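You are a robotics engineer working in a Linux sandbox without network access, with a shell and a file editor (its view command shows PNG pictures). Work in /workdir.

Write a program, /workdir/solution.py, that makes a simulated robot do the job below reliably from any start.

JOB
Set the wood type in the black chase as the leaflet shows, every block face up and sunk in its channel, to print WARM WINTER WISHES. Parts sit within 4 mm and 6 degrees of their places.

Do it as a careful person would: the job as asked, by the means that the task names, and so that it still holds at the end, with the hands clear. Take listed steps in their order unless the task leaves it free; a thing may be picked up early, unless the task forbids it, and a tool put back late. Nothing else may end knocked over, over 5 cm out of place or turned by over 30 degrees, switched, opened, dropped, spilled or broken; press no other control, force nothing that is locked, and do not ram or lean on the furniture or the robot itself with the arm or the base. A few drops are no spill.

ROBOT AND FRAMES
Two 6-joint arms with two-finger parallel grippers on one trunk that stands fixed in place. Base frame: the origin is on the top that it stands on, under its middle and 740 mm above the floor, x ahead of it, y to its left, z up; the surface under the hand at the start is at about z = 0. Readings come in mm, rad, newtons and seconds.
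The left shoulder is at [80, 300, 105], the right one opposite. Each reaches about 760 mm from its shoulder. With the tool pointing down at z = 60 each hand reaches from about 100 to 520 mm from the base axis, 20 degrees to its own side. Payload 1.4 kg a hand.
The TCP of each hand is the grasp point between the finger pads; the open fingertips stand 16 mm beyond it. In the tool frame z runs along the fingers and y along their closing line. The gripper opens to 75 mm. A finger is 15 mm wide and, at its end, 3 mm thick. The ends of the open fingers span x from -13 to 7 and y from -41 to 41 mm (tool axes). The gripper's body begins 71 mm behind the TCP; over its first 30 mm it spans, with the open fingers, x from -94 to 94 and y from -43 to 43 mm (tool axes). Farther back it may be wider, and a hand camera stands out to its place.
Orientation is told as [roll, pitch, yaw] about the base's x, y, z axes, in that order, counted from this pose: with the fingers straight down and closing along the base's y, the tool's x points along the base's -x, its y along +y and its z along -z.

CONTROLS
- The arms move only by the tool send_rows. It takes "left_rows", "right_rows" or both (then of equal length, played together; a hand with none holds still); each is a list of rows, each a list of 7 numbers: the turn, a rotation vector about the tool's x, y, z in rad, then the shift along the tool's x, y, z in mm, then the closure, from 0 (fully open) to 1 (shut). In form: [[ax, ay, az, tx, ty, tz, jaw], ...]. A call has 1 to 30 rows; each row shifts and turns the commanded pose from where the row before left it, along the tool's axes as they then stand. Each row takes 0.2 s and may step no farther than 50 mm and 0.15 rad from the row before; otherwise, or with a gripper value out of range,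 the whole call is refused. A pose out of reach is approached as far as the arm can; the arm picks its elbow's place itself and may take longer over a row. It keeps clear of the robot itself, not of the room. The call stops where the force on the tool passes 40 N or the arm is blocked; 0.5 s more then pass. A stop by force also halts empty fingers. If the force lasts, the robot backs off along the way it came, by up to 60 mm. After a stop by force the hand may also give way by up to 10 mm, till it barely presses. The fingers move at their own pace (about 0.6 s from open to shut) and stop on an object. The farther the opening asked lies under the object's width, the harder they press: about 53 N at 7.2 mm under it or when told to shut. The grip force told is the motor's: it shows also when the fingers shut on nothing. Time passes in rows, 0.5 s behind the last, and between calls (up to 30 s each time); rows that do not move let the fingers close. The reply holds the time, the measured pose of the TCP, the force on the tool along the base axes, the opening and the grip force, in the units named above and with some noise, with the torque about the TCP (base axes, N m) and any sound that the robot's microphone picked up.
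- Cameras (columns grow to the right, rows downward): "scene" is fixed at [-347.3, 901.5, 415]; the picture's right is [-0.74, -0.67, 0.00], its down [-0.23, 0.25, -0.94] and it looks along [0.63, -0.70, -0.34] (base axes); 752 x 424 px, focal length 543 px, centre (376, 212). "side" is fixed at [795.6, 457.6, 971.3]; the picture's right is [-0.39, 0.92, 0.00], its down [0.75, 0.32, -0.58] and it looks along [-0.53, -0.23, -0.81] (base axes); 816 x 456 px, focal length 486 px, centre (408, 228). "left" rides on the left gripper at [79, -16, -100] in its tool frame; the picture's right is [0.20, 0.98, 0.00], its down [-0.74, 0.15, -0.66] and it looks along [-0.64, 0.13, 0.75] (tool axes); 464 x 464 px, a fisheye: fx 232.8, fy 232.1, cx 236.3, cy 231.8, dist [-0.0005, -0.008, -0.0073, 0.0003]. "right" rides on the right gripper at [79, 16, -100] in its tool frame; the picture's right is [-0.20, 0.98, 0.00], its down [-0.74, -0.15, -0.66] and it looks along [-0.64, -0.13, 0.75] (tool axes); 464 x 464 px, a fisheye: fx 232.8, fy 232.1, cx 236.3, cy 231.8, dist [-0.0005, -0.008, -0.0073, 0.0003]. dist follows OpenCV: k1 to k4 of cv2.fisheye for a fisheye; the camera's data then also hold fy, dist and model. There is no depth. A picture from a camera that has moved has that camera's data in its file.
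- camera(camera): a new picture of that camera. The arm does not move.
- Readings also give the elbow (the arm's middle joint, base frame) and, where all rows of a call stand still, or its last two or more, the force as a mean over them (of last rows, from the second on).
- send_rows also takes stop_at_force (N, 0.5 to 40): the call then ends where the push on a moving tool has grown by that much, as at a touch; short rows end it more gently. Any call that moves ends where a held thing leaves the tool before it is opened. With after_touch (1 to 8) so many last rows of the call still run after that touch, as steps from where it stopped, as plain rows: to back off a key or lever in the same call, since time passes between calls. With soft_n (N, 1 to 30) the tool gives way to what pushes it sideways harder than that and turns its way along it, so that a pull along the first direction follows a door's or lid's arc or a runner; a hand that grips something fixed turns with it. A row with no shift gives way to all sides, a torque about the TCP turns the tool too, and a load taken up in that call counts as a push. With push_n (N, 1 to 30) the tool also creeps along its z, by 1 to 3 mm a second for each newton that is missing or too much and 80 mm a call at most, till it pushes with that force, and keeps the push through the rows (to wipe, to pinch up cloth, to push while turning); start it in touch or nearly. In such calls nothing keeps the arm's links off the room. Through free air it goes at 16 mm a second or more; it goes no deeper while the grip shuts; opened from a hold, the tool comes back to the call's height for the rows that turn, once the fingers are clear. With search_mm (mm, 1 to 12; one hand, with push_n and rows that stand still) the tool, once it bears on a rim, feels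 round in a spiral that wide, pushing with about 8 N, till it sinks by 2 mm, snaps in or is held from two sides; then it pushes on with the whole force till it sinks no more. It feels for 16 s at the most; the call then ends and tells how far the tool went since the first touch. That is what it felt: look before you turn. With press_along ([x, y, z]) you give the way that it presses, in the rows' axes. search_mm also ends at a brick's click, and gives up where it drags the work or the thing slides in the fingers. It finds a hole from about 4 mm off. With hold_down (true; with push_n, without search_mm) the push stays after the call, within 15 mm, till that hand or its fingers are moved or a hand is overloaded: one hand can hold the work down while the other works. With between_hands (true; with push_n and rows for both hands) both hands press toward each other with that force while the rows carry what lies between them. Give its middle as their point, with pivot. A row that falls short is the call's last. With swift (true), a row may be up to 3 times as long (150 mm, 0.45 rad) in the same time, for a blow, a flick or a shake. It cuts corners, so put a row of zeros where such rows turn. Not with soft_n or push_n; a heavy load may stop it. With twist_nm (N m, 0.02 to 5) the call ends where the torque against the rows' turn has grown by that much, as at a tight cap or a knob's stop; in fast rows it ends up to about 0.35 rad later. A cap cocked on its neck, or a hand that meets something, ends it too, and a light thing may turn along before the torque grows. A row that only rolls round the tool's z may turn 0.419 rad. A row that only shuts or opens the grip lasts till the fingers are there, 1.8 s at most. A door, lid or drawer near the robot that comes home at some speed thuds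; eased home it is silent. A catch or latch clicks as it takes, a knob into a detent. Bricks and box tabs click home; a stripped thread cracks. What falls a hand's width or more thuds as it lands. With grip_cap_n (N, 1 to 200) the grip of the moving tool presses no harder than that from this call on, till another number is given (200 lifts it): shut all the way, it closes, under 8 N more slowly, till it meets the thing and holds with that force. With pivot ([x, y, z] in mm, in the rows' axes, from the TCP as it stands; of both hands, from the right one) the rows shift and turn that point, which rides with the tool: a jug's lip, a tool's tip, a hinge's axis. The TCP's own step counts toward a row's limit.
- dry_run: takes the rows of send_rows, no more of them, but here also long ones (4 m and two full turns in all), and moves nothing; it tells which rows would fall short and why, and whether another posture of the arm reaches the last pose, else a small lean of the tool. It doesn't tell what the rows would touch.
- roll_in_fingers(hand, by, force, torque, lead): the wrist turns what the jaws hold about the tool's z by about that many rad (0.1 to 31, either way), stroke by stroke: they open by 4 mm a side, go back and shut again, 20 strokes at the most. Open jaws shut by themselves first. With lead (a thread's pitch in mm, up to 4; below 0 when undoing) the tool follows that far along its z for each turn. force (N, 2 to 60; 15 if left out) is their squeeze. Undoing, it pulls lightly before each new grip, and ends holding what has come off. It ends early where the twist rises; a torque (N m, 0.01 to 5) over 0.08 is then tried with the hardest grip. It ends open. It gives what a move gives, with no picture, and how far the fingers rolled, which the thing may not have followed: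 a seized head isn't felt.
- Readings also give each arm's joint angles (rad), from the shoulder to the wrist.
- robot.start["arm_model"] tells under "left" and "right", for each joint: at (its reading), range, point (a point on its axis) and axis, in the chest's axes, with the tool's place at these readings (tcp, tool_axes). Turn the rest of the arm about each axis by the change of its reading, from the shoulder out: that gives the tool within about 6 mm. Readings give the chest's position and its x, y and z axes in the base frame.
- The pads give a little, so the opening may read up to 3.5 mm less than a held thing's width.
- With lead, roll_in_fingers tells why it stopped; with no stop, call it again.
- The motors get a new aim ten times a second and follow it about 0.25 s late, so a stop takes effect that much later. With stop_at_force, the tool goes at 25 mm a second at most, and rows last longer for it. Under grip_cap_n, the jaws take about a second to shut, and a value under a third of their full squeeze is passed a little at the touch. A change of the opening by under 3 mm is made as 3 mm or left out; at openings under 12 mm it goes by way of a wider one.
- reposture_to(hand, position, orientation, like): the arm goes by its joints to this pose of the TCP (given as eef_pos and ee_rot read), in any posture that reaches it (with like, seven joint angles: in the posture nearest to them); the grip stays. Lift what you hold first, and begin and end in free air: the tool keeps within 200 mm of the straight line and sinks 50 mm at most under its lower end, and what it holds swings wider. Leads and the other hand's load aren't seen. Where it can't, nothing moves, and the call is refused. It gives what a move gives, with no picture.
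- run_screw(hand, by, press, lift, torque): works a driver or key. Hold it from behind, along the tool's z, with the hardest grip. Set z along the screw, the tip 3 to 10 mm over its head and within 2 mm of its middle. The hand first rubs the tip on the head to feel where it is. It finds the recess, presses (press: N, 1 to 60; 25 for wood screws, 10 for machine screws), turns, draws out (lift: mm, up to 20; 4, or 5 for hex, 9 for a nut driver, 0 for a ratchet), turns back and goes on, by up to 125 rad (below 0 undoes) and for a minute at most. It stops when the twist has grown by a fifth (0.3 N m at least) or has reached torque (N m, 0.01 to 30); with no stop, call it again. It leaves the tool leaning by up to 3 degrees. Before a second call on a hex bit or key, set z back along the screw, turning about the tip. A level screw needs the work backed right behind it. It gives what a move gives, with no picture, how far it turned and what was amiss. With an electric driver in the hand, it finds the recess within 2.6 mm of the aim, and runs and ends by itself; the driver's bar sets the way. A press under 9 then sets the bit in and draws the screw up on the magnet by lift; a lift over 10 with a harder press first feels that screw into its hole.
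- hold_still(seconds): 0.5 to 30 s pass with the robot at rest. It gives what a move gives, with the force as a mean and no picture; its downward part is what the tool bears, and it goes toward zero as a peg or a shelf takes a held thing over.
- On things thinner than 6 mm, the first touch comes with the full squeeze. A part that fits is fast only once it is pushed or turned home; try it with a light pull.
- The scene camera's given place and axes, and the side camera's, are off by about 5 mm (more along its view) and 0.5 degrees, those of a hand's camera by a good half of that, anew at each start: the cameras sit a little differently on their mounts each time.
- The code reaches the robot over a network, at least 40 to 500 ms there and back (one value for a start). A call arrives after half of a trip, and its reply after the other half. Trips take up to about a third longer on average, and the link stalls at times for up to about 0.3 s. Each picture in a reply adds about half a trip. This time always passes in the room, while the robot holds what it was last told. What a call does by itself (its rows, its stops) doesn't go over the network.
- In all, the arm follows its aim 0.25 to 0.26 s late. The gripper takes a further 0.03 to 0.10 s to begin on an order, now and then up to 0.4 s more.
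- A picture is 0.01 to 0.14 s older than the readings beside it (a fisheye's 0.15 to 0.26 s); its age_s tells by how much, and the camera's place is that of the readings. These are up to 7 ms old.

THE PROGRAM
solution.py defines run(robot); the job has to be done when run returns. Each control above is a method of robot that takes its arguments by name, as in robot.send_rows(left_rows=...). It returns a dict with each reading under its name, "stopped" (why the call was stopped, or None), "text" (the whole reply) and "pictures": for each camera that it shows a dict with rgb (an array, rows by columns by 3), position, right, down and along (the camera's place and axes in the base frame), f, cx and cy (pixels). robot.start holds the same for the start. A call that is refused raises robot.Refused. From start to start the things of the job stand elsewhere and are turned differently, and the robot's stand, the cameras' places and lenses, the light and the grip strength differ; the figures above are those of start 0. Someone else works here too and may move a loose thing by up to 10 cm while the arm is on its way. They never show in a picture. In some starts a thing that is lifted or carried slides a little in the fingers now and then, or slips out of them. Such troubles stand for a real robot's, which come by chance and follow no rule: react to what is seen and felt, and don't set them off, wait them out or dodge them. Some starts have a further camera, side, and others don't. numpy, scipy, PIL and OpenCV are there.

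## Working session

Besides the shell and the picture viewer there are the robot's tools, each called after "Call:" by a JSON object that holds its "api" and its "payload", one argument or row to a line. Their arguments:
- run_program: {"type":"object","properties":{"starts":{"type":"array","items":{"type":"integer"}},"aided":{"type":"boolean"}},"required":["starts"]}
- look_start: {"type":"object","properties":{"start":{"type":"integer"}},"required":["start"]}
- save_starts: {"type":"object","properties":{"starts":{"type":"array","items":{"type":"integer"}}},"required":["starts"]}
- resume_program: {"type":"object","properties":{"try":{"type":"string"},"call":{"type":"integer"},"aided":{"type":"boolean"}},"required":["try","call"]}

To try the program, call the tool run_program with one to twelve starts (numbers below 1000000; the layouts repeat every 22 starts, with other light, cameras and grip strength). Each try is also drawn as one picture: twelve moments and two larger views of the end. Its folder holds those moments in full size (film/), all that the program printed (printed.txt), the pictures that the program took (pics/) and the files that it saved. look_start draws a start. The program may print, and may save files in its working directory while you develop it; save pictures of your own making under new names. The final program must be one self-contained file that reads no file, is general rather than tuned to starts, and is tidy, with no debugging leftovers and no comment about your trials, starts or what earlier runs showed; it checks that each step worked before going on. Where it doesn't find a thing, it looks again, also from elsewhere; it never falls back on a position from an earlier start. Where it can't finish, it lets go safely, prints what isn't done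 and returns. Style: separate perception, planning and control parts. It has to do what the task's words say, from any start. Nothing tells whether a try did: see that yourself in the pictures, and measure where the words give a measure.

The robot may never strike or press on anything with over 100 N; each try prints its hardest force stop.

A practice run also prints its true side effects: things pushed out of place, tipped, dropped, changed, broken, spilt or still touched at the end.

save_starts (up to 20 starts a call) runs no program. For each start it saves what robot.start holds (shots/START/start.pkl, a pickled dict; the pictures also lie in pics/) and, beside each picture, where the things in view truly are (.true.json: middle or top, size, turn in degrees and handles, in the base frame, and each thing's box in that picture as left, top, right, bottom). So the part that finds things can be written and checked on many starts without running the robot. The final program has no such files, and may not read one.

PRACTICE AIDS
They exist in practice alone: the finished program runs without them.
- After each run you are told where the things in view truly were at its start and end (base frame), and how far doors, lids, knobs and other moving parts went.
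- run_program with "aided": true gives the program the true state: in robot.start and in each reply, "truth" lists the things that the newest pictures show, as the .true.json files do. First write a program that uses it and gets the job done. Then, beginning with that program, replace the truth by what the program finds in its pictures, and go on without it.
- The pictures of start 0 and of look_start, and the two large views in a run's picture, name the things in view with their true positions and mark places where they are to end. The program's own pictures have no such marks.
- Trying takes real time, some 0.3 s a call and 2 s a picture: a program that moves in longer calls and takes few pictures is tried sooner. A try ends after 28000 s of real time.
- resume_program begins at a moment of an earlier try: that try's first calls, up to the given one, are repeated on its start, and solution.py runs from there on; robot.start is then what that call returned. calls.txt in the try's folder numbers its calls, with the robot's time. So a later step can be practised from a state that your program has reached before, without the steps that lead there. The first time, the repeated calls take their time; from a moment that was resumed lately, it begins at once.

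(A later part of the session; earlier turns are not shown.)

```bash
cd /workdir/src; cat i_plan.py
```

```text
# ======================================================================================
# Planning
# ======================================================================================

CARRY_HEIGHT = 40.0  # of the lowest point of the fingers and of what they hold
GRIP_HEIGHT = 10.5  # of the fingertips over the foot of a held block
ENTRY_TILT = {False: 0.13, True: 0.24}  # with which a letter, or a border, enters its channel
WALLS = (1, -1)
BERTH = 9.0  # that a block gives its neighbour on its way down
OVERREACH = 4.5  # by which a block is pushed beyond where it has to meet another
FINGER_OUTLINE = np.vstack([spaced(line, 6) for line in (
    ((7.5, 1.5, 16),) + FINGER_BACK, ((-1, 1.5, 16),) + FINGER_HEEL,
    ((7.5, 0, 16), (8, 0, -20)), ((3, 1.5, 16), (-4, 5, -4), (-16, 14, -36)))])


def finger_outline(opening):
    """Points all over the lower parts of both fingers, in the tool's frame."""
    return np.vstack(finger_points(FINGER_OUTLINE, opening))


@dataclass(eq=False)
class Grip:
    """A way to take and hold a block. The poses are the tool's, in the block's frame."""
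    approach: np.ndarray  # before the fingers shut; they may have to pull the block straight
    hold: np.ndarray
    width: float
    span: float  # the opening at which the fingers first touch
    cost: float
    sets: bool  # whether the block can go into a channel like this


def grips_for(sort):
    """The plain grips, then the awkward ones for blocks at the edge of reach or next to furniture."""
    def at_height(pose, opening, height):
        return shift(z=height - sort.half[Z] - carry(pose, finger_outline(opening))[:, Z].min()) @ pose

    plain, awkward = [], []
    for crosswise, flip, offset, tilt in product((0,) if sort.is_border else (0, 1), (0, np.pi),
                                                 (0, 25, -25, 50, -50, 70, -70) if sort.is_border else (0,),
                                                 (0, 0.15, -0.15, 0.33, -0.33, 0.5, -0.5, -0.7)):
        site, tool = turn(Z, flip + crosswise * np.pi / 2) @ shift(offset), turn(Y, np.pi + tilt) @ shift(*-PINCH)
        hold, width = at_height(site @ tool, 0, GRIP_HEIGHT), sort.width if crosswise else sort.depth
        cost = 4 * abs(tilt) + (offset / 40) ** 2 + 0.2 * crosswise
        plain.append(Grip(hold, hold, width, width, cost,
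                          not crosswise and abs(tilt) < (0.4 if sort.is_border else 0.2) and abs(offset) < 60))
        for lean, skew in product((0, 0.17, -0.17, 0.33, -0.33), (0,) if sort.is_border else (0, 0.4, -0.4)):
            span = width / np.cos(skew) + 14 * abs(skew) + 10 * abs(lean)
            approach = at_height(site @ turn(Z, skew) @ turn(X, lean) @ tool, span + 12,
                                 max(3.5, GRIP_HEIGHT - abs(lean) * (span + 12) / 2))
            if lean or skew:
                awkward.append(Grip(approach, hold, width, span, cost + 2 + 9 * abs(lean) + 2 * abs(skew), False))
    return plain, awkward


GRIPS = {sort: grips_for(sort) for sort in SORTS.values()}


@dataclass
class Transfer:
    """One pick and place: into a slot, or onto the table for a new grip."""
    block: Thing
    side: str
    grip: Grip
    goal: np.ndarray  # of the block
    cost: float
    slot: Slot = None
    hold: np.ndarray = None  # as it has turned out, while the block is in the fingers

    @property
    def load(self):
        return None if self.hold is None else (self.block.sort, inv(self.hold))


class Body:
    """The room that an arm takes up."""

    def __init__(self, model):
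        self.model = model
        self.hand = np.array(HAND_BALLS, float) * (1, model.chain.side, 1, 1)
        self.links = {joint: np.array(balls, float) for joint, balls in LINK_BALLS.items()}
        self.posts = np.array(POSTS, float)

    def end_balls(self, load=None, finger=FINGER_BALLS):
        """The hand's balls with the fingers' and those of a load, which is a sort and its pose in the tool's frame."""
        finger = np.array(finger, float)
        fingers = [np.c_[points, finger[:, 3]] for points in finger_points(finger[:, :3], FULL_OPENING * 0.9)]
        if load:
            sort, pose = load
            points = carry(pose, spaced(np.outer((-1, 1), (max(sort.half[X] - 10, 1), 0, 0)), 20))
            fingers.append(np.insert(points, 3, sort.half[Y] + 4, 1))
        return np.vstack([self.hand] + fingers)

    def balls(self, joints, load=None):
        """Centres and radii; those of the upper arm come first, those of the hand last."""
        frames = self.model.chain.frames(joints + self.model.offsets)
        parts = [(frames[joint], balls) for joint, balls in self.links.items()] + [(frames[-1], self.end_balls(load))]
        return (np.concatenate([carry(self.model.base @ frame, balls[:, :3]) for frame, balls in parts], -2),
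                np.concatenate([balls[:, 3] for _, balls in parts]))

    def clearance(self, joints, boxes, others, load=None):
        """Least distance from the boxes, from other balls, from the table, and of the hand from the robot itself."""
        centres, radii = self.balls(joints, load)
        upper, hand = len(self.links[1]), sum(map(len, self.links.values()))
        gaps = [(box_distance(centres[..., 2:, :], *box) - radii[2:]).min(-1) for box in boxes]
        gaps.append((centres[..., hand:hand + len(self.hand), Z] - self.hand[:, 3]).min(-1) - TYPE_HEIGHT)
        gaps.append(ball_gap(centres, radii, others[:, :3], others[:, 3]))
        gaps.append(ball_gap(centres[..., upper:, :], radii[upper:], self.posts[:, :3], self.posts[:, 3]))
        gaps.append(ball_gap(centres[..., hand:, :], radii[hand:], centres[..., :upper, :], radii[:upper]))
        return np.min(gaps, 0)

    def shyness(self, joints):
        """About how far the hand lies beyond where the robot stops it for fear of its own body; negative before that."""
        frames = self.model.chain.frames(joints)
        guard = self.end_balls(finger=FINGER_BALLS + [(8, 25, 16, 0)])
        centres, radii = carry(frames[-1], guard[:, :3]), guard[:, 3] + 4
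        radii[:len(self.hand)] += np.where(self.hand[:, X] < 0, 11, -13)
        gaps = [(box_distance(centres, *box) - radii).min(-1) for box in FOOT_BOXES]
        gaps.append(ball_gap(centres, radii, self.posts[:, :3], self.posts[:, 3]))
        gaps.append(ball_gap(centres, radii, carry(frames[1], self.links[1][:, :3]), self.links[1][:, 3] + 4))
        return -np.min(gaps, 0)


def ball_gap(centres, radii, other_centres, other_radii):
    """Least distance between two sets of balls; the first, or both, may come in many postures."""
    if other_centres.ndim == 2:
        distances = cdist(centres.reshape(-1, 3), other_centres).reshape(centres.shape[:-1] + other_radii.shape)
    else:
        distances = norm(centres[..., None, :] - other_centres[..., None, :, :], axis=-1)
    distances -= radii[:, None] + other_radii
    return distances.min((-1, -2), initial=np.inf)


def strain(joints):
    """Cost of postures: it grows toward the joints' limits and the stretched elbow, and is infinite beyond."""
    low = np.where(np.arange(6) == 2, Chain.BEND + 0.17, Chain.LOW)
    slack = np.nan_to_num(np.minimum(joints - low, Chain.HIGH - joints), nan=-1)
    return np.where(slack.min(-1) > 0.045, (np.clip(1 - slack / 0.35, 0, 1) ** 2).sum(-1), np.inf)


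def lowest(tools, load=None):
    """Height of the lowest point of the fingers and the load."""
    points = np.vstack(finger_points([(7.5, 0, 16), (-1, 0, 16)], 50))
    if load:
        points = np.vstack([points, carry(load[1], load[0].corners)])
    return carry(tools, points)[..., Z].min(-1)


def raised(tools, load=None, height=CARRY_HEIGHT):
    return shift(z=np.maximum(height - lowest(tools, load), 0)) @ tools


class Planner:
    """Postures, routes and grips for one arm at a time, while the other rests."""

    MARGIN = 8.0

    def __init__(self, arms, bench):
        self.arms, self.bench = arms, bench
        self.models = {side: arm.model for side, arm in arms.items()}
        self.bodies = {side: Body(model) for side, model in self.models.items()}
        self.stations = {side: self.upright_postures(side, (85,), (0,)) for side in arms}
        self.lookouts = {side: self.upright_postures(side, (110, 155), (0, 0.4)) for side in arms}
        self.resting = {side: arm.joints for side, arm in arms.items()}  # where each arm waits for the other

    def upright_postures(self, side, heights, leans):
        chain = self.models[side].chain
        azimuth, radius, roll, height, lean = (values.ravel() for values in np.meshgrid(
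            np.arange(-1.8, 1.81, 0.2), np.arange(190, 541, 50), np.linspace(-1.8, 1.8, 7), heights, leans))
        tools = (shift(*chain.root[:2]) @ turn(Z, azimuth) @ shift(radius, 0, height) @ turn(Y, np.pi - lean)
                 @ turn(Z, roll) @ shift(Chain.TOOL[0, 3]))
        joints = chain.joints(tools)
        joints = joints[(strain(joints) < 1.2) & (tools[:, 0, 3] > 20)]
        return joints[self.bodies[side].shyness(joints) < -20]

    def clearance(self, side, joints, load=None, other_rests=True):
        """Least distance from anything; the other arm is taken to be at its rest, or else where it is."""
        other = OTHER[side]
        centres, radii = self.bodies[other].balls(self.resting[other] if other_rests else self.arms[other].joints)
        return self.bodies[side].clearance(joints, self.bench.furniture, np.c_[centres, radii + 20], load)

    def barred(self, side, joints, radius):
        """Whether the hand is near a pose that the robot has refused it."""
        marks = [(0, 0, 0), (-90, 0, -80), (0, 60, -80)]
        points = carry(self.models[side].chain.tool(joints), marks)
        gaps = [norm(points - carry(pose, marks), axis=-1).max(-1) for pose in self.arms[side].barred]
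        return np.min(gaps + [np.full(joints.shape[:-1], np.inf)], 0) < radius

    def posture_cost(self, side, tools):
        """Cost of these poses of the tool; infinite where they are out of reach or touch something."""
        joints = self.models[side].joints(tools)
        cost = strain(joints)
        able = np.isfinite(cost)
        gap, shyness = self.clearance(side, joints[able]), self.bodies[side].shyness(joints[able])
        free = (gap > self.MARGIN / 2) & (shyness < 15) & ~self.barred(side, joints[able], 14)
        cost[able] += np.where(free, np.clip(1 - gap / 25, 0, 1) * 2 + np.maximum(1 + shyness / 20, 0) ** 2 * 4, np.inf)
        return cost

    # ---- Routes ----

    def leg(self, side, start, end, load):
        """The straight way in the joints, lifted where it would sag, or None if something is in the way."""
        model = self.models[side]
        path = np.linspace(start, end, int(np.abs(end - start).max() / 0.05) + 2)
        tools = model.tool(path)
        path = model.joints(raised(tools, load, min(CARRY_HEIGHT, *lowest(tools[[0, -1]], load))))
        if not ((path > Chain.LOW) & (path < Chain.HIGH)).all():
            return None
        gaps = np.stack([self.clearance(side, path, load, False), -self.bodies[side].shyness(path)], 1)
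        away = np.abs(path[:, None] - path[[0, -1]]).max(-1)
        needed = np.minimum((gaps[[0, -1]] - 2 + 20 * away[..., None]).min(1), 2 * self.MARGIN)
        barred = self.barred(side, path, np.clip(100 * away.min(1), 0, 30))
        return path if (gaps >= needed).all() and not barred.any() else None

    def route(self, side, start, end, load=None):
        """Joint angles along a free way, or None."""
        def leg(first, second):
            return self.leg(side, first, second, load)

        direct = leg(start, end)
        if direct is not None:
            return direct
        stations = self.stations[side]
        stations = stations[self.clearance(side, stations, load, False) > 2 * self.MARGIN]
        stations = stations[np.argsort(norm(stations - start, axis=1) + norm(stations - end, axis=1))][:150]
        outward, inward = [], []
        for station in stations:
            first, last = leg(start, station), leg(station, end)
            if first is not None and last is not None:
                return np.vstack([first, last])
            outward += [first] if first is not None else []
            inward += [last] if last is not None else []
        for first, last in sorted(product(outward, inward), key=lambda pair: norm(pair[0][-1] - pair[1][0]))[:100]:
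            between = leg(first[-1], last[0])
            if between is not None:
                return np.vstack([first, between, last])
        return None

    def rests(self, side):
        """Postures in which an arm is out of the other's way, the best first."""
        stations, model = self.stations[side], self.models[side]
        gap = self.bodies[side].clearance(stations, self.bench.furniture, np.empty((0, 4)))
        centres, _ = self.bodies[side].balls(stations)
        inward = (-centres[..., Y] * model.chain.side).max(-1)
        reach = norm(model.tool(stations)[:, :2, 3] - model.chain.root[:2], axis=1)
        cost = np.maximum(inward, -280) / 40 + reach / 100 + 0.5 * np.abs(stations[:, [0, 5]]).sum(1)
        return stations[gap > 22][np.argsort(cost[gap > 22])]

    # ---- Where to look from ----

    def prospects(self, side, points, slant=STEEP):
        """The free lookouts of an arm, and which of the points each shows well."""
        model, lookouts = self.models[side], self.lookouts[side]
        lookouts = lookouts[self.clearance(side, lookouts) > 3 * self.MARGIN]
        clear = model.clear_of_hand(FULL_OPENING)
        return lookouts, well_seen(model.camera(lookouts), model.lens, clear, points, slant, self.bench.furniture)

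    # ---- Grips and transfers ----

    def opening_for(self, block, grip):
        """How far to open the fingers on their way down to a block, or None if there is no room for them."""
        tool = block.pose @ grip.approach
        boxes = [other.box for other in self.bench.blocks
                 if other is not block and box_distance(tool[:3, 3], *other.box) < 90]
        boxes += [] if self.bench.over_chase(block.pose[:3, 3]) else [self.bench.chase_box]
        for spare in (18, 12, 8):
            points = carry(tool, finger_outline(grip.span + spare))
            if all(box_distance(points, *box).min() > 2 for box in boxes):
                return min(grip.span + spare, FULL_OPENING)
        return None

    def site_costs(self, side, tools):
        """Cost of going down to these poses of the tool and up again."""
        return self.posture_cost(side, np.stack([tools, shift(z=CARRY_HEIGHT) @ tools])).max(0)

    def pick_options(self, block):
        """Cost, side and grip of the best ways to take a block."""
        options = []
        for grips in GRIPS[block.sort]:
            for side in self.models:
                costs = self.site_costs(side, block.pose @ np.array([grip.approach for grip in grips]))
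                costs += [grip.cost + 3 * block.failures[side, grip] for grip in grips]
                for i in np.argsort(costs)[:min(30, np.isfinite(costs).sum())]:
                    opening = self.opening_for(block, grips[i])
                    options += [(costs[i] + (18 + grips[i].span - opening) / 10, side, grips[i])] if opening else []
            if any(cost < 4 for cost, _, _ in options):
                break
        return sorted(options, key=lambda option: option[0])

    def entry_costs(self, side, slot, turned, hold):
        """Cost of entering a slot with the block tilted toward either wall."""
        poses = [[entry_pose(slot, turned, wall, 0, slot.spread, foot, ENTRY_TILT[slot.sort.is_border], 0)
                  for foot in (-4, 15)] for wall in WALLS]
        return self.posture_cost(side, self.bench.chase.pose @ np.array(poses) @ hold).max(1)

    def set_options(self, slot):
        """Cost, side, grip and the block's pose of each way to fill a slot."""
        options = []
        turns = (False, True) if slot.sort.name in EITHER_WAY_UP else (False,)
        for side, grip, turned in product(self.models, GRIPS[slot.sort][0], turns):
            pose = self.bench.chase.pose @ slot.pose() @ turn(Z, np.pi * turned)
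            cost = self.site_costs(side, pose @ grip.hold) if grip.sets else np.inf
            if np.isfinite(cost):
                cost += self.entry_costs(side, slot, turned, grip.hold).min() / 2 + grip.cost
                options += [(cost, side, grip, pose)] if np.isfinite(cost) else []
        return sorted(options, key=lambda option: option[0])

    def free_spots(self, block):
        """Poses on the bare table with room round them for this block and the fingers."""
        bench, sort = self.bench, block.sort
        known = bench.bare | (box_distance(bench.cells, *block.box) < 25)
        poses = (shift(*bench.cells[known, :2].T, TYPE_HEIGHT / 2)[:, None] @ turn(Z, np.radians(np.arange(0, 360, 15))))
        poses = poses.reshape(-1, 4, 4)
        spine = carry(poses, spaced(np.outer((-1, 1), (max(sort.half[X] - 15, 1), 0, 0)), 20))
        boxes = [other.box for other in bench.blocks if other is not block] + [bench.chase_box] + bench.furniture
        room = np.min([box_distance(spine, *box).min(-1) for box in boxes], 0) - sort.half[Y]
        unknown = cKDTree(bench.cells[~known, :2]).query(spine[..., :2])[0].min(-1)
        good = (room > 20) & (unknown > Bench.CELL * 0.7) & (spine[..., X].min(-1) > 60)
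        return poses[good], np.clip(1 - room[good] / 45, 0, 1) * 2

    def regrip(self, block, picks, sets):
        """The best transfer to a spot from which the block can be taken for its slot, or None."""
        spots, crowding = self.free_spots(block)
        crowding = crowding + norm((spots - self.bench.chase.pose)[:, :2, 3], axis=1) / 400
        best = None
        for (pick_cost, side, grip), (set_cost, next_side, next_grip, _) in product(picks, sets):
            base = pick_cost + set_cost + 3 + 0.5 * (side != next_side)
            rough = (strain(self.models[side].joints(spots @ grip.hold)) + crowding
                     + strain(self.models[next_side].joints(spots @ next_grip.hold)))
            order = np.argsort(rough)[:300]
            order = order[base + rough[order] < (best.cost if best else np.inf)]
            if len(order):
                costs = (base + crowding[order] + self.site_costs(side, spots[order] @ grip.hold)
                         + self.site_costs(next_side, spots[order] @ next_grip.hold))
                if costs.min() < (best.cost if best else np.inf):
                    best = Transfer(block, side, grip, spots[order[costs.argmin()]], costs.min())
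        return best

    def aside(self, block, picks):
        """The best transfer of a block to a free spot near it, or None."""
        spots, crowding = self.free_spots(block)
        transfers = []
        for pick_cost, side, grip in picks:
            rough = crowding + norm((spots - block.pose)[:, :2, 3], axis=1) / 200
            order = np.argsort(rough + strain(self.models[side].joints(spots @ grip.hold)))[:300]
            costs = pick_cost + rough[order] + self.site_costs(side, spots[order] @ grip.hold)
            if np.isfinite(costs).any():
                transfers.append(Transfer(block, side, grip, spots[order[costs.argmin()]], costs.min()))
        return min(transfers, key=lambda transfer: transfer.cost, default=None)

    def next_transfer(self, slot):
        """The first transfer of the best way to fill a slot with one of the known blocks, or None."""
        sets, transfers, strays = self.set_options(slot), [], self.bench.strays
        if [block.sort for block in strays] not in ([], [slot.sort]):
            return self.aside(strays[-1], self.pick_options(strays[-1])[:6])
        for block in strays or self.bench.loose:
            if block.sure and block.sort is slot.sort:
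                picks = self.pick_options(block)
                direct = [Transfer(block, side, grip, pose, pick_cost + set_cost, slot)
                          for (pick_cost, side, grip), (set_cost, set_side, set_grip, pose) in product(picks, sets)
                          if side == set_side and grip is set_grip]
                if min((transfer.cost for transfer in direct), default=np.inf) > 4:
                    direct.append(self.regrip(block, best_of_each_side(picks), best_of_each_side(sets)))
                transfers += filter(None, direct)
        return min(transfers, key=lambda transfer: transfer.cost, default=None)


def best_of_each_side(options, count=3):
    return [option for side in OTHER for option in [option for option in options if option[1] == side][:count]]


def entry_pose(slot, turned, wall, across, along, foot, tilt, pitch):
    """A block's pose in the chase's frame on its way into a channel.

    It is tilted toward one wall (+1 or -1, along x) and pitched toward the -y end. Its lowest corner lies so far
    across, toward that wall, from where it is to end, and so high above the chase's top.
    """
    half = slot.sort.half
    return (shift(slot.x + wall * (half[Y] + across), along - half[X], foot) @ turn(X, pitch) @ turn(Y, wall * tilt)
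            @ shift(-wall * half[Y], half[X], half[Z]) @ turn(Z, np.pi * turned - np.pi / 2))


def entry_moves(slot, beside):
    """The ways over the channel, down to it, into it and along it, as across, along, foot, tilt, pitch.

    The free stretch of the channel begins at beside. The block dips its lower edge into the channel, slides to the
    wall and straightens along it, so that it finds its way although the arm is less exact than the channel's play.
    A block that fills its channel first feels for the -y end, or for its neighbour there.
    """
    tilt, start, snug = ENTRY_TILT[slot.sort.is_border], beside + slot.sort.half[X] + BERTH, slot.packed - OVERREACH
    pitch, along = 0.04 * slot.sort.is_border, snug + 1.5 if slot.closes_line else start
    over = [(-4, start, 22, tilt / 2, pitch), (-4, start, 17, tilt, pitch), (-4, start, 15, tilt, pitch)]
    down = [(-4, start, foot, tilt, pitch) for foot in (9, 4, 2)]
    dip = [(-4, start, foot, tilt, pitch) for foot in (-2, -5, -5) if slot.sort.is_border]
    foot = -5 if slot.sort.is_border else 2
    dip += [(-4, y, foot, tilt, pitch) for y in np.r_[np.linspace(start, along, 4)[1:], along] if slot.closes_line]
    dip.append((-4, along, min(foot, -2), tilt, pitch / 2))
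    sink = [(across, along, foot, tilt * part, 0) for across, foot, part in (
        (-4, -5, 1), (-4, -6, 1), (-4, -6, 1), (0, -6, 1), (3.5, -6, 1), (3.5, -6, 1), (3.5, -6, 0.6), (3.5, -6, 0.3),
        (3.5, -6, 0), (2.5, -7.5, 0), (1.5, -8.5, 0), (0, -9, 0))]
    ends = [slot.spread] if slot.closes_line else [*np.linspace(along, snug, 4)[1:], snug, slot.packed - 1]
    return over, down, dip + sink, [(0, end, -9, 0, 0) for end in ends]
```

```bash
cd /workdir/src; cat j_control.py
```

```text
# ======================================================================================
# Control
# ======================================================================================

class Setback(Exception):
    """Something did not go as planned; another try may do it."""


class Blocked(Setback):
    """A move was not begun, as its way is not free."""


FINGERS_DOWN = np.diag([-1.0, 1.0, -1.0])  # the tool's axes when its orientation reads zero


def read_pose(reply, side):
    pose = shift(*reply[f"{side}_eef_pos"])
    pose[:3, :3] = Rotation.from_euler("xyz", reply[f"{side}_ee_rot"]).as_matrix() @ FINGERS_DOWN
    return pose


class Lead:
    """How far each joint's command has to lie ahead of its reading, for sag and friction; learnt from the moves."""

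    FRICTION = np.array([3.5, 13, 8, 9, 8, 7]) * 1e-3
    SCATTER = 0.003

    def __init__(self, chain):
        self.chain = chain
        self.information = np.tile(np.diag(1 / np.square([0.006, 0.01, 0.003, 0.002])), (6, 1, 1))
        self.evidence = self.information[:, 2] * self.FRICTION[:, None]

    def terms(self, joints, pulling):
        twists = self.chain.twists(joints)
        lever = (twists[:3].T + np.cross(twists[3:].T, self.chain.tool(joints)[:3, 3]))[:, Z] / 300
        return np.stack([np.ones(6), lever, pulling, pulling * lever], 1)

    def needed(self, joints, pulling):
        weights = np.linalg.solve(self.information, self.evidence[..., None])[..., 0]
        return (weights * self.terms(joints, pulling)).sum(1)

    def learn(self, command, joints, pulling, moved):
        terms = self.terms(joints, pulling) * moved[:, None] / self.SCATTER
        self.information += terms[:, :, None] * terms[:, None]
        self.evidence += terms * (command - joints)[:, None] / self.SCATTER


class Arm:
    """One arm with its gripper and camera. Joint angles are those that the arm reads, poses are true ones."""

    ROW_SHIFT, ROW_TURN, ROWS_A_CALL = 48.0, 0.145, 30
    LEAST_MOVE = 0.0015  # of a joint
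    GREATEST_MISS = (0.02, 0.045, 0.045, 0.045, 0.045, 0.03)  # that sag and friction account for

    def __init__(self, robot, side):
        self.robot, self.side = robot, side
        self.model = ArmModel(side, robot.start["pictures"][side], read_pose(robot.start, side))
        self.chain = self.model.chain
        self.lead = Lead(self.chain)
        self.closure = 0.0
        self.barred = []  # poses, as read, that the robot has refused
        self.read(robot.start)
        self.command, self.pulling = self.joints.copy(), np.zeros(6)

    def read(self, reply):
        self.joints = self.chain.joints(read_pose(reply, self.side))
        self.opening = reply[f"{self.side}_gripper_width"]

    @property
    def tool(self):
        return self.model.tool(self.joints)

    def look(self):
        return self.model.view(self.robot.camera(camera=self.side)["pictures"][self.side], self.opening)

    def anchor(self):
        """Rows are steps from the pose last commanded: make sure which that is. Only in free air."""
        pose = self.chain.tool(self.command)
        angles = Rotation.from_matrix(pose[:3, :3] @ FINGERS_DOWN).as_euler("xyz")
        try:
            self.read(self.robot.reposture_to(hand=self.side, position=pose[:3, 3].tolist(), orientation=angles.tolist()))
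        except self.robot.Refused:
            self.guess_command()

    def guess_command(self):
        self.pulling = np.zeros(6)
        self.command = self.joints + self.lead.needed(self.joints, self.pulling)

    def rows(self, poses):
        return [[*np.roll(to_step(inv(a) @ b), 3).tolist(), self.closure] for a, b in zip(poses, poses[1:])]

    def still(self, count):
        return [[0.0] * 6 + [self.closure]] * count

    def rehearse(self, poses):
        """Ask the robot whether it would go through these commanded poses."""
        poses = poses[np.unique(np.linspace(0, len(poses) - 1, self.ROWS_A_CALL + 1).round().astype(int))]
        try:
            verdict = self.robot.dry_run(**{f"{self.side}_rows": self.rows(poses)})["text"]
        except self.robot.Refused as refusal:
            raise Blocked("the way is too long") from refusal
        short = re.findall(r"\d+", verdict.split("(")[0]) if "fall short" in verdict else []
        if short and (int(short[0]) > 1 or int(short[-1]) == len(poses) - 1):
            self.barred += [poses[int(row)] for row in short]
            raise Blocked(f"the {self.side} arm would come too near the robot itself")

    def send(self, rows):
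        for first in range(0, len(rows), self.ROWS_A_CALL):
            reply = self.robot.send_rows(**{f"{self.side}_rows": rows[first:first + self.ROWS_A_CALL]})
            self.read(reply)
            if reply["stopped"] or "out of reach" in reply["text"]:
                self.guess_command()
                raise Setback(f"the {self.side} arm stopped short: {reply['stopped'] or 'out of reach'}")

    def follow(self, path, rest=1, touches=False):
        """Lead the joints through these angles, a row or more for each, and rest; whether they got about there."""
        if not np.isfinite(path).all():
            raise Setback(f"the {self.side} arm is too short for that")
        command, pulling, reached, travelled = self.command, self.pulling, self.joints, np.zeros(6)
        poses = [self.chain.tool(command)]
        for joints in path:
            moves = np.abs(joints - reached) > self.LEAST_MOVE
            before, pulling = pulling, np.where(moves, np.sign(joints - reached), pulling)
            travelled = travelled * (pulling == before) + moves * np.abs(joints - reached)
            ahead = np.clip(joints + self.lead.needed(joints, pulling), Chain.LOW + 0.003, Chain.HIGH - 0.003)
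            command, reached = np.where(moves, ahead, command), np.where(moves, joints, reached)
            first, last = poses[-1], self.chain.tool(command)
            step = to_step(inv(first) @ last)
            count = int(max(norm(step[:3]) / self.ROW_SHIFT, norm(step[3:]) / self.ROW_TURN)) + 1
            poses += [blend(first, last, part) for part in np.linspace(0, 1, count + 1)[1:]]
        if not touches:
            self.rehearse(np.array(poses))
        self.command, self.pulling = command, pulling
        self.send(self.rows(poses) + self.still(rest))
        arrived = (np.abs(self.joints - path[-1]) < self.GREATEST_MISS).all()
        if arrived and not touches:
            self.lead.learn(command, self.joints, pulling, travelled > 0.015)
        return arrived

    def travel(self, path):
        """Go along a finely spaced way through free air at a brisk pace, easing in and out."""
        tools = self.chain.tool(path)
        turns = Rotation.from_matrix(tools[:, :3, :3])
        effort = np.maximum(norm(np.diff(tools[:, :3, 3], axis=0), axis=1) / 40,
                            (turns[:-1].inv() * turns[1:]).magnitude() / 0.125)
        effort = np.r_[0, np.cumsum(effort + 1e-9)]
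        count = int(effort[-1]) + 1
        marks = np.unique(np.r_[0.35, np.arange(1, count + 1), count - 0.45, count - 0.12]) * effort[-1] / count
        if not self.follow(np.stack([np.interp(marks, effort, angles) for angles in path.T], 1), rest=2):
            self.anchor()

    def move(self, tools, **how):
        self.follow(self.model.joints(np.array(tools)), **how)

    def glide(self, tool, step=9.0, **how):
        """Go straight to a pose."""
        start = self.tool
        count = int(norm((tool - start)[:3, 3]) / step) + 1
        self.move([blend(start, tool, part) for part in np.r_[np.arange(1, count), count - 0.3, count] / count], **how)

    def miss(self, tool, tolerance):
        """How far the tool is off a pose, as a vector; if that is much, once it has stopped creeping."""
        for _ in range(4):
            before = self.tool
            if norm((before - tool)[:3, 3]) > tolerance:
                self.send(self.still(1))
            if norm((self.tool - before)[:3, 3]) < 1:
                break
        return (self.tool - tool)[:3, 3]

    def settle(self, tool, tolerance, tries=3):
        """Correct what is left of a move; gives the miss that remains."""
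        goal = aim = self.model.joints(tool)
        for _ in range(tries):
            if norm(self.miss(tool, tolerance)) <= tolerance:
                break
            aim = aim + 0.4 * np.clip(goal - self.joints, -0.02, 0.02)
            self.follow([aim], touches=True)
            tolerance += 0.4
        return (self.tool - tool)[:3, 3]

    def set_opening(self, opening):
        closure = float(np.clip(1 - opening / FULL_OPENING, 0, 1))
        if closure != self.closure:
            self.closure = closure
            self.send(self.still(2))
```

```bash
cd /workdir/src; cat k_job.py
```

```text
# ======================================================================================
# The job
# ======================================================================================

IN_HAND = (5, 0.8, 4, 0.02, 0.15, 0.02)  # leeway for a held block
SLIPS_IN_HAND = ([(along, 0, 0, 0, 0, 0) for along in (4, -4, 8, -8)] + [(0, 0, down, 0, 0, 0) for down in (-4, -8)]
                 + [(0, 0, -2, 0, angle, 0) for angle in (0.1, -0.1, 0.25, -0.25, 0.5, -0.5)])
EMPTY = 9.0  # fingers that shut farther hold nothing
CROSSWISE = [1, 0, 2, 4, 3, 5]  # reorders these for a block that is held by its ends


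class Survey:
    """Moves one arm at a time about the bench, and finds what lies on it."""

    def __init__(self, robot):
        self.arms = {side: Arm(robot, side) for side in OTHER}
        self.models = {side: arm.model for side, arm in self.arms.items()}
        self.views = [arm.model.view(robot.start["pictures"][side], arm.opening) for side, arm in self.arms.items()]
        self.bench = self.planner = self.active = None

    def begin(self):
        first = self.find_chase()
        self.active = OTHER[first]
        for side in (first, OTHER[first]):
            self.get_to_know(self.call_on(side))
            self.search_with(side, 60)
        self.search()
        self.calibrate()

    def find_chase(self):
        """Swing a hand toward the middle, away from what stands at the sides, and turn it till the chase shows."""
        for arm in self.arms.values():
            arm.anchor()
        for arm in sorted(self.arms.values(), key=lambda arm: abs(arm.joints[0])):
            start = arm.joints
            for swing, roll in ((0.45, 0), (0.8, 0), (0.7, 0.7), (0.6, -0.7), (0.1, 0)):
                goal = np.r_[-swing * arm.chain.side, start[1:5], roll * arm.chain.side]
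                with suppress(Blocked):
                    arm.travel(np.linspace(arm.joints, goal, 20))
                found = search_chase(self.keep(arm.look()))
                if found:
                    self.bench = Bench(found)
                    self.calibrate()
                    self.planner = Planner(self.arms, self.bench)
                    return arm.side
        raise Setback("the chase cannot be found")

    def calibrate(self):
        bench = self.bench
        calibrate(self.models, [bench.chase] + [block for block in bench.blocks if block.sure and block.sightings])
        for view in self.views:
            view.pose = self.models[view.side].camera(view.joints)
        bench.furnish()

    def get_to_know(self, arm):
        """Measure an arm's errors on the chase and on its own fingers, and the leaflet's place."""
        bench, first = self.bench, len(self.views)
        marks = carry(bench.chase.pose, np.stack(np.meshgrid(*[np.linspace(-100, 100, 7)] * 2, 0), -1).reshape(-1, 3))
        lookouts, seen = self.planner.prospects(arm.side, marks, 1.6)
        promise = seen.mean(1) / norm(arm.model.camera(lookouts)[:, :3, 3] - bench.chase.pose[:3, 3], axis=1) ** 0.5
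        count = 0
        for _ in range(9):
            lookout = lookouts[(promise / (8 + norm(lookouts - arm.joints, axis=1))).argmax()]
            promise *= np.minimum(norm(lookouts - lookout, axis=1) / 1.6, 1)
            found = self.go_to(arm, lookout) and search_chase(self.keep(arm.look()))
            if found:
                bench.chase.sightings.append(found)
                self.calibrate()
                count += 1
            own = [view for view in self.views if view.side == arm.side]
            arm.model.fingers = sight_fingers(own, arm.model.told_mount) if count >= 4 else None
            if arm.model.fingers:
                break
        self.calibrate()
        if bench.leaflet is None:
            bench.leaflet = search_leaflet(self.views, bench.chase.pose)
            bench.furnish()
        for view in self.views[first:]:
            bench.study(view)

    def keep(self, view):
        self.views.append(view)
        return view

    def search_with(self, side, least_gain, slant=STEEP):
        """Look with one arm where most is left to be seen, while that is worth it and blocks are missing."""
        lookouts, seen = self.planner.prospects(side, self.bench.cells, slant)
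        while self.bench.missing():
            gain = seen @ self.bench.doubt
            if gain.max(initial=0) < least_gain:
                return
            arm = self.call_on(side)
            best = (gain / (3 + norm(lookouts - arm.joints, axis=1))).argmax()
            seen[norm(lookouts - lookouts[best], axis=1) < 0.3] = False
            if self.go_to(arm, lookouts[best]):
                self.bench.study(self.keep(arm.look()))

    def search(self):
        for least_gain, slant in ((10, STEEP), (3, STEEP), (2, 1.15)):
            for side in (self.active, OTHER[self.active]):
                self.search_with(side, least_gain, slant)

    def search_again(self):
        """Look for what has gone missing: where it may have got to, on the chase, and at last everywhere."""
        bench = self.bench
        self.search()
        for x, y in product((55, -55), (45, -45)):
            if bench.missing():
                for view in self.views_of(carry(bench.chase.pose, [(x + s, y + t, 15) for s in (-60, 60) for t in (-55, 55)]), 1):
                    bench.study_chase(view)
        if bench.missing():
            bench.suspect(bench.chase.pose[:3, 3], np.inf)
            self.search()

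    def views_of(self, points, count, sides=None, from_here=False):
        """Pictures of these points, one after another, each from a new place."""
        if from_here:
            yield self.arms[self.active].look()
        for side in sides or (self.active, OTHER[self.active]):
            lookouts, seen = self.planner.prospects(side, points, 1.15)
            rays = self.models[side].camera(lookouts)[:, :3, 3] - points.mean(0)
            costs = norm(rays, axis=1) + norm(rays[:, :2], axis=1) / 2 - 500 * seen.mean(1)
            costs[seen.mean(1) < 0.5] = np.inf
            for _ in range(count + 4):
                if count == 0 or not np.isfinite(costs).any():
                    break
                arm = self.call_on(side)
                best = (costs + 30 * norm(lookouts - arm.joints, axis=1)).argmin()
                costs[norm(lookouts - lookouts[best], axis=1) < 0.7] = np.inf
                if self.go_to(arm, lookouts[best]):
                    count -= 1
                    yield arm.look()

    def call_on(self, side):
        """Put the other arm to rest, and give this one."""
        if self.active != side:
            self.rest(self.arms[self.active])
            self.active = side
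        return self.arms[side]

    def rest(self, arm):
        rests = self.planner.rests(arm.side)
        while len(rests) and not self.go_to(arm, rests[0]):
            rests = rests[norm(rests[:, :3] - rests[0, :3], axis=1) > 0.3]
        self.planner.resting[arm.side] = arm.joints

    def go_to(self, arm, joints, load=None):
        """Travel to a posture; False if there is no free way."""
        for _ in range(4):
            path = self.planner.route(arm.side, arm.joints, joints, load)
            if path is None:
                break
            with suppress(Blocked):
                arm.travel(path)
                return True
        return False


class Compositor(Survey):
    """Sets the form, block by block, and checks each."""

    TRIES = 12  # transfers for one slot

    def set_form(self):
        for _ in range(3):
            for step in self.bench.steps:
                open_slots = [slot for slot in step if slot.block is None]
                for slot in open_slots:
                    self.fill(slot)
                if open_slots and not step[0].sort.is_border and step[-1].slack > 3:
                    self.justify(step)
            if self.proof():
                return
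        raise Setback("the form does not stay as it was set")

    def fill(self, slot):
        tries = 0
        while slot.block is None:
            if tries >= self.TRIES:
                raise Setback(f"the {slot.name} could not be set")
            transfer, tries = self.planner.next_transfer(slot), tries + 1
            try:
                if transfer:
                    self.carry_out(transfer)
                else:
                    self.search_again()
            except Setback as setback:
                print(f"{slot.name}: {setback}; trying again")
                tries -= 0.75 * isinstance(setback, Blocked)
                self.recover(transfer)

    def carry_out(self, transfer):
        arm = self.call_on(transfer.side)
        if self.locate(arm, transfer.block, transfer.grip):
            self.pick_up(arm, transfer)
            if transfer.slot:
                self.insert(arm, transfer)
                self.inspect(transfer.slot, transfer.block)
            else:
                self.put_down(arm, transfer)

    def recover(self, transfer):
        """After a setback: get the hand clear and empty, with no block dropped."""
        arm = self.arms[self.active]
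        if transfer:
            transfer.block.failures[transfer.side, transfer.grip] += 1
        for attempt in range(6):
            try:
                load = transfer and transfer.load
                if not load and arm.closure == 1:
                    arm.set_opening(arm.opening + 12)
                arm.glide(raised(arm.tool, load), touches=True)
                arm.anchor()
                if load and arm.opening < EMPTY:
                    transfer.block.pose, transfer.hold = arm.tool @ load[1], None
                    self.bench.lose(transfer.block)
                elif load:
                    (self.set_aside if attempt < 4 else self.let_go)(arm, transfer)
                return arm.set_opening(FULL_OPENING)
            except Setback as setback:
                print(f"While clearing the hand: {setback}")
        raise Setback("the hand cannot be cleared")

    def set_aside(self, arm, transfer):
        transfer.block.pose = arm.tool @ inv(transfer.hold)
        aside = self.planner.aside(transfer.block, [(0, arm.side, replace(transfer.grip, hold=transfer.hold))])
        if aside is None:
            raise Setback("there is no free spot for the block")
        transfer.goal = aside.goal
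        self.put_down(arm, transfer)

    def let_go(self, arm, transfer):
        """Lower the held block onto whatever is under it."""
        block, bench = transfer.block, self.bench
        outline = carry(arm.tool @ inv(transfer.hold), spaced(block.sort.corners[:4], 8, closed=True)) * (1, 1, 0)
        under = [pose[2, 3] + half[Z] for pose, half in [bench.chase_box] + [other.box for other in bench.blocks if other is not block]
                 if box_distance(outline, pose, half * (1, 1, 9)).min() < 0]
        arm.glide(shift(z=max(under, default=0) - lowest(arm.tool, transfer.load)) @ arm.tool, touches=True)
        block.pose, transfer.hold = arm.tool @ inv(transfer.hold), None
        self.release(arm, transfer.grip)

    def hover(self, arm, tool, load=None):
        if not self.go_to(arm, arm.model.joints(raised(tool, load)), load):
            raise Blocked("no free way leads there")

    # ---- Taking a block ----

    def locate(self, arm, block, grip):
        """Go over a block and measure it; False if it is not where it was."""
        bench, expected, model = self.bench, block.pose, arm.model
        camera = raised(expected @ grip.approach) @ model.mount
        top = carry(expected, [(0, 0, TYPE_HEIGHT / 2)])
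        arm.set_opening(FULL_OPENING)
        view = None
        if not well_seen(camera, model.lens, model.clear_of_hand(FULL_OPENING), top)[0]:
            view = next(self.views_of(top, 1, [arm.side]), None)
        if view is None:
            self.hover(arm, expected @ grip.approach)
            view = arm.look()
        if bench.over_chase(top[0], 8):
            found = sight_loosely(view, block.sort, expected, IN_CHASE, SLIPS_IN_CHASE)
            block.pose = found.pose if found else expected
        else:
            found = sight_block(view, block.sort, expected)
            found = None if found is None or mistaken(found) else found
            block.pose = levelled(found.pose, found.pose[2, 3]) if found else expected
        if not found:
            bench.lose(block)
        bench.study(view, found and block)
        return found and norm(to_step(inv(expected) @ block.pose) / (8, 8, 8, 0.2, 0.2, 0.12)) < 1

    def take_hold(self, arm, block, grip):
        """Lower the fingers round a block and shut them; gives the tool's pose in the block's frame."""
        planned, opening = block.pose @ grip.approach, self.planner.opening_for(block, grip)
        if opening is None:
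            raise Blocked("there is no room for the fingers")
        on_chase = self.bench.over_chase(planned[:3, 3])
        tool = raised(planned, height=CHASE_TOP + 1.5) if on_chase else planned
        if norm((arm.tool - raised(tool))[:3, 3]) > 6:
            self.hover(arm, tool)
        arm.set_opening(opening)
        arm.glide(tool, touches=on_chase)
        miss = arm.settle(tool, 2)
        if norm(miss[:2]) > 4 or lowest(arm.tool) > block.pose[2, 3] + TYPE_HEIGHT / 2 - RELIEF - 4:
            raise Setback("the fingers did not get down beside the block")
        arm.set_opening(0)
        self.check_hold(arm, grip)
        return grip.hold @ shift(*(inv(planned) @ arm.tool)[:3, 3] * (1, 0, 1))

    def pick_up(self, arm, transfer):
        transfer.hold = self.take_hold(arm, transfer.block, transfer.grip)
        transfer.block.sightings = []
        arm.glide(raised(arm.tool, transfer.load), rest=0)
        self.check_hold(arm, transfer.grip)

    @staticmethod
    def check_hold(arm, grip):
        if not -4.5 < arm.opening - grip.width < 2:
            raise Setback("the block is not in the fingers")

    def bring(self, arm, transfer):
        """Carry the block over its goal and measure how it sits in the fingers; gives the picture, and whether it could."""
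        block = transfer.block
        self.hover(arm, transfer.goal @ transfer.hold, transfer.load)
        self.check_hold(arm, transfer.grip)
        view = arm.look()
        tool, axes = arm.model.tool(view.joints), np.s_[:] if transfer.grip.width == block.sort.depth else CROSSWISE
        found = sight_loosely(replace(view, clear=arm.model.clear_of_hand(arm.opening, True)), block.sort,
                              tool @ inv(transfer.hold), np.array(IN_HAND)[axes], np.array(SLIPS_IN_HAND)[:, axes])
        if found:
            transfer.hold = inv(halfway_in_depth(found, tool @ inv(transfer.hold))) @ tool
        block.pose = tool @ inv(transfer.hold)
        return view, found is not None

    # ---- Putting it down ----

    def put_down(self, arm, transfer):
        block = transfer.block
        view, _ = self.bring(arm, transfer)
        self.bench.study(view, block)
        outline = carry(transfer.goal, spaced(block.sort.corners[:4], 8, closed=True)) + (0, 0, 5)
        if any(box_distance(outline, *other.box).min() < 8 for other in self.bench.blocks if other is not block):
            raise Setback("the spot for the block is taken")
        tool = transfer.goal @ transfer.hold
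        arm.glide(shift(z=3) @ tool)
        arm.glide(shift(z=-0.5) @ tool, touches=True)
        block.pose, transfer.hold = levelled(arm.tool @ inv(transfer.hold), TYPE_HEIGHT / 2), None
        self.release(arm, transfer.grip)

    @staticmethod
    def release(arm, grip):
        arm.set_opening(grip.width + 12)
        arm.glide(raised(arm.tool), rest=0, touches=True)
        arm.set_opening(FULL_OPENING)

    def insert(self, arm, transfer):
        bench, slot, block = self.bench, transfer.slot, transfer.block
        turned = (inv(bench.chase.pose) @ transfer.goal)[1, X] > 0
        for attempt in range(3):
            view, seen = self.bring(arm, transfer)
            if not seen:
                raise Setback("the block in the fingers cannot be made out")
            chase = bench.measure_chase(view, block)
            goal, transfer.goal = transfer.goal, bench.chase.pose @ slot.pose() @ turn(Z, np.pi * turned)
            costs = self.planner.entry_costs(arm.side, slot, turned, transfer.hold)
            if not np.isfinite(costs).any():
                raise Setback("the block cannot be set as it is held")
            if norm((goal - transfer.goal)[:3, 3]) > 10:
                continue
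            wall = WALLS[costs.argmin() if attempt != 1 or np.isinf(costs).any() else 1 - costs.argmin()]
            beside = -slot.channel_end
            if slot.before:
                beside = (inv(bench.chase.pose) @ slot.before.block.pose)[1, 3] + slot.before.sort.half[X]
            over, down, enter, close_up = (
                raised(np.array([chase @ entry_pose(slot, turned, wall, *move) @ transfer.hold for move in moves]),
                       height=chase[2, 3] + 1) for moves in entry_moves(slot, beside))
            arm.move(over)
            arm.settle(over[-1], 2)
            arm.move(down, touches=True)
            if arm.miss(down[-1], 4.5)[Z] < 4.5:
                arm.move(enter, touches=True)
                depth = chase[2, 3] - lowest(enter[-1], transfer.load)
                if arm.miss(enter[-1], 0.55 * depth)[Z] < 0.55 * depth:
                    arm.move(close_up, touches=True)
                    place = inv(chase) @ arm.tool @ inv(transfer.hold)
                    block.pose = bench.chase.pose @ slot.pose(max(place[1, 3], slot.packed)) @ turn(Z, np.pi * turned)
                    transfer.hold = None
                    return self.release(arm, transfer.grip)
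            arm.glide(raised(arm.tool, transfer.load), touches=True)
        raise Setback("the block does not go in")

    # ---- Checking and finishing ----

    def inspect(self, slot, block):
        """Look whether the block sits in its slot; if it does not seem to, look from elsewhere too."""
        bench, seen = self.bench, False
        for view in self.views_of(block.pose[None, :3, 3], 2, from_here=True):
            if bench.measure_in_chase(view, block, bench.measure_chase(view)):
                if slot.holds(inv(bench.chase.pose) @ block.pose):
                    slot.block = block
                    return bench.seat(slot)
                if seen:
                    break
                seen = True
        if not seen:
            bench.lose(block)
        raise Setback("the block does not sit in its place")

    def justify(self, line):
        """Share out a line's slack: slide its second half to the far end."""
        slot = line[len(line) // 2]
        for _, side, grip in [option for option in self.planner.pick_options(slot.block) if option[2].sets][:3]:
            try:
                arm = self.call_on(side)
                self.hover(arm, slot.block.pose @ grip.approach)
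                view = arm.look()
                self.bench.measure_in_chase(view, slot.block, self.bench.measure_chase(view))
                self.bench.seat(slot)
                self.take_hold(arm, slot.block, grip)
                start, along = arm.tool, self.bench.chase.pose[:3, Y]
                pushes = slot.slack + np.array([-2, 0, OVERREACH, OVERREACH, 1])
                arm.move([shift(*along * push) @ start for push in pushes], touches=True)
                self.release(arm, grip)
                for other in line[len(line) // 2:]:
                    self.bench.seat(other, other.packed + other.slack)
                return
            except Setback as setback:
                print(f"Spacing the line: {setback}; trying again")
                self.recover(None)

    def proof(self):
        """Look over the whole form; a block that does not sit right is to be set anew, with the rest of its line."""
        bench, unproven = self.bench, list(self.bench.slots)
        for slot in bench.slots:
            if slot in unproven:
                line = [other.block.pose[:3, 3] for other in unproven if other.x == slot.x]
                for view in self.views_of(np.array(line[:3]), 3):
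                    chase = bench.measure_chase(view)
                    for other in unproven[:]:
                        top = carry(other.block.pose, [(0, 0, TYPE_HEIGHT / 2)])
                        if (well_seen(view.pose, view.lens, view.clear, top, 1.15)[0]
                                and bench.measure_in_chase(view, other.block, chase)
                                and other.holds(inv(bench.chase.pose) @ other.block.pose, 1.7)):
                            bench.seat(other)
                            unproven.remove(other)
                    if slot not in unproven:
                        break
        for slot in bench.slots:
            if slot in unproven or (slot.before and slot.before.block is None):
                slot.block = None
        return not unproven

    def stand_clear(self):
        with suppress(Setback):
            self.rest(self.arms[self.active])


def run(robot):
    compositor = Compositor(robot)
    try:
        compositor.begin()
        compositor.set_form()
        print("The form is set.")
    except Setback as setback:
        slots = compositor.bench.slots if compositor.bench else []
        print(f"Not done: {setback}. Still open: {', '.join(slot.name for slot in slots if not slot.block) or 'all'}.")
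    if compositor.planner:
        compositor.stand_clear()
```

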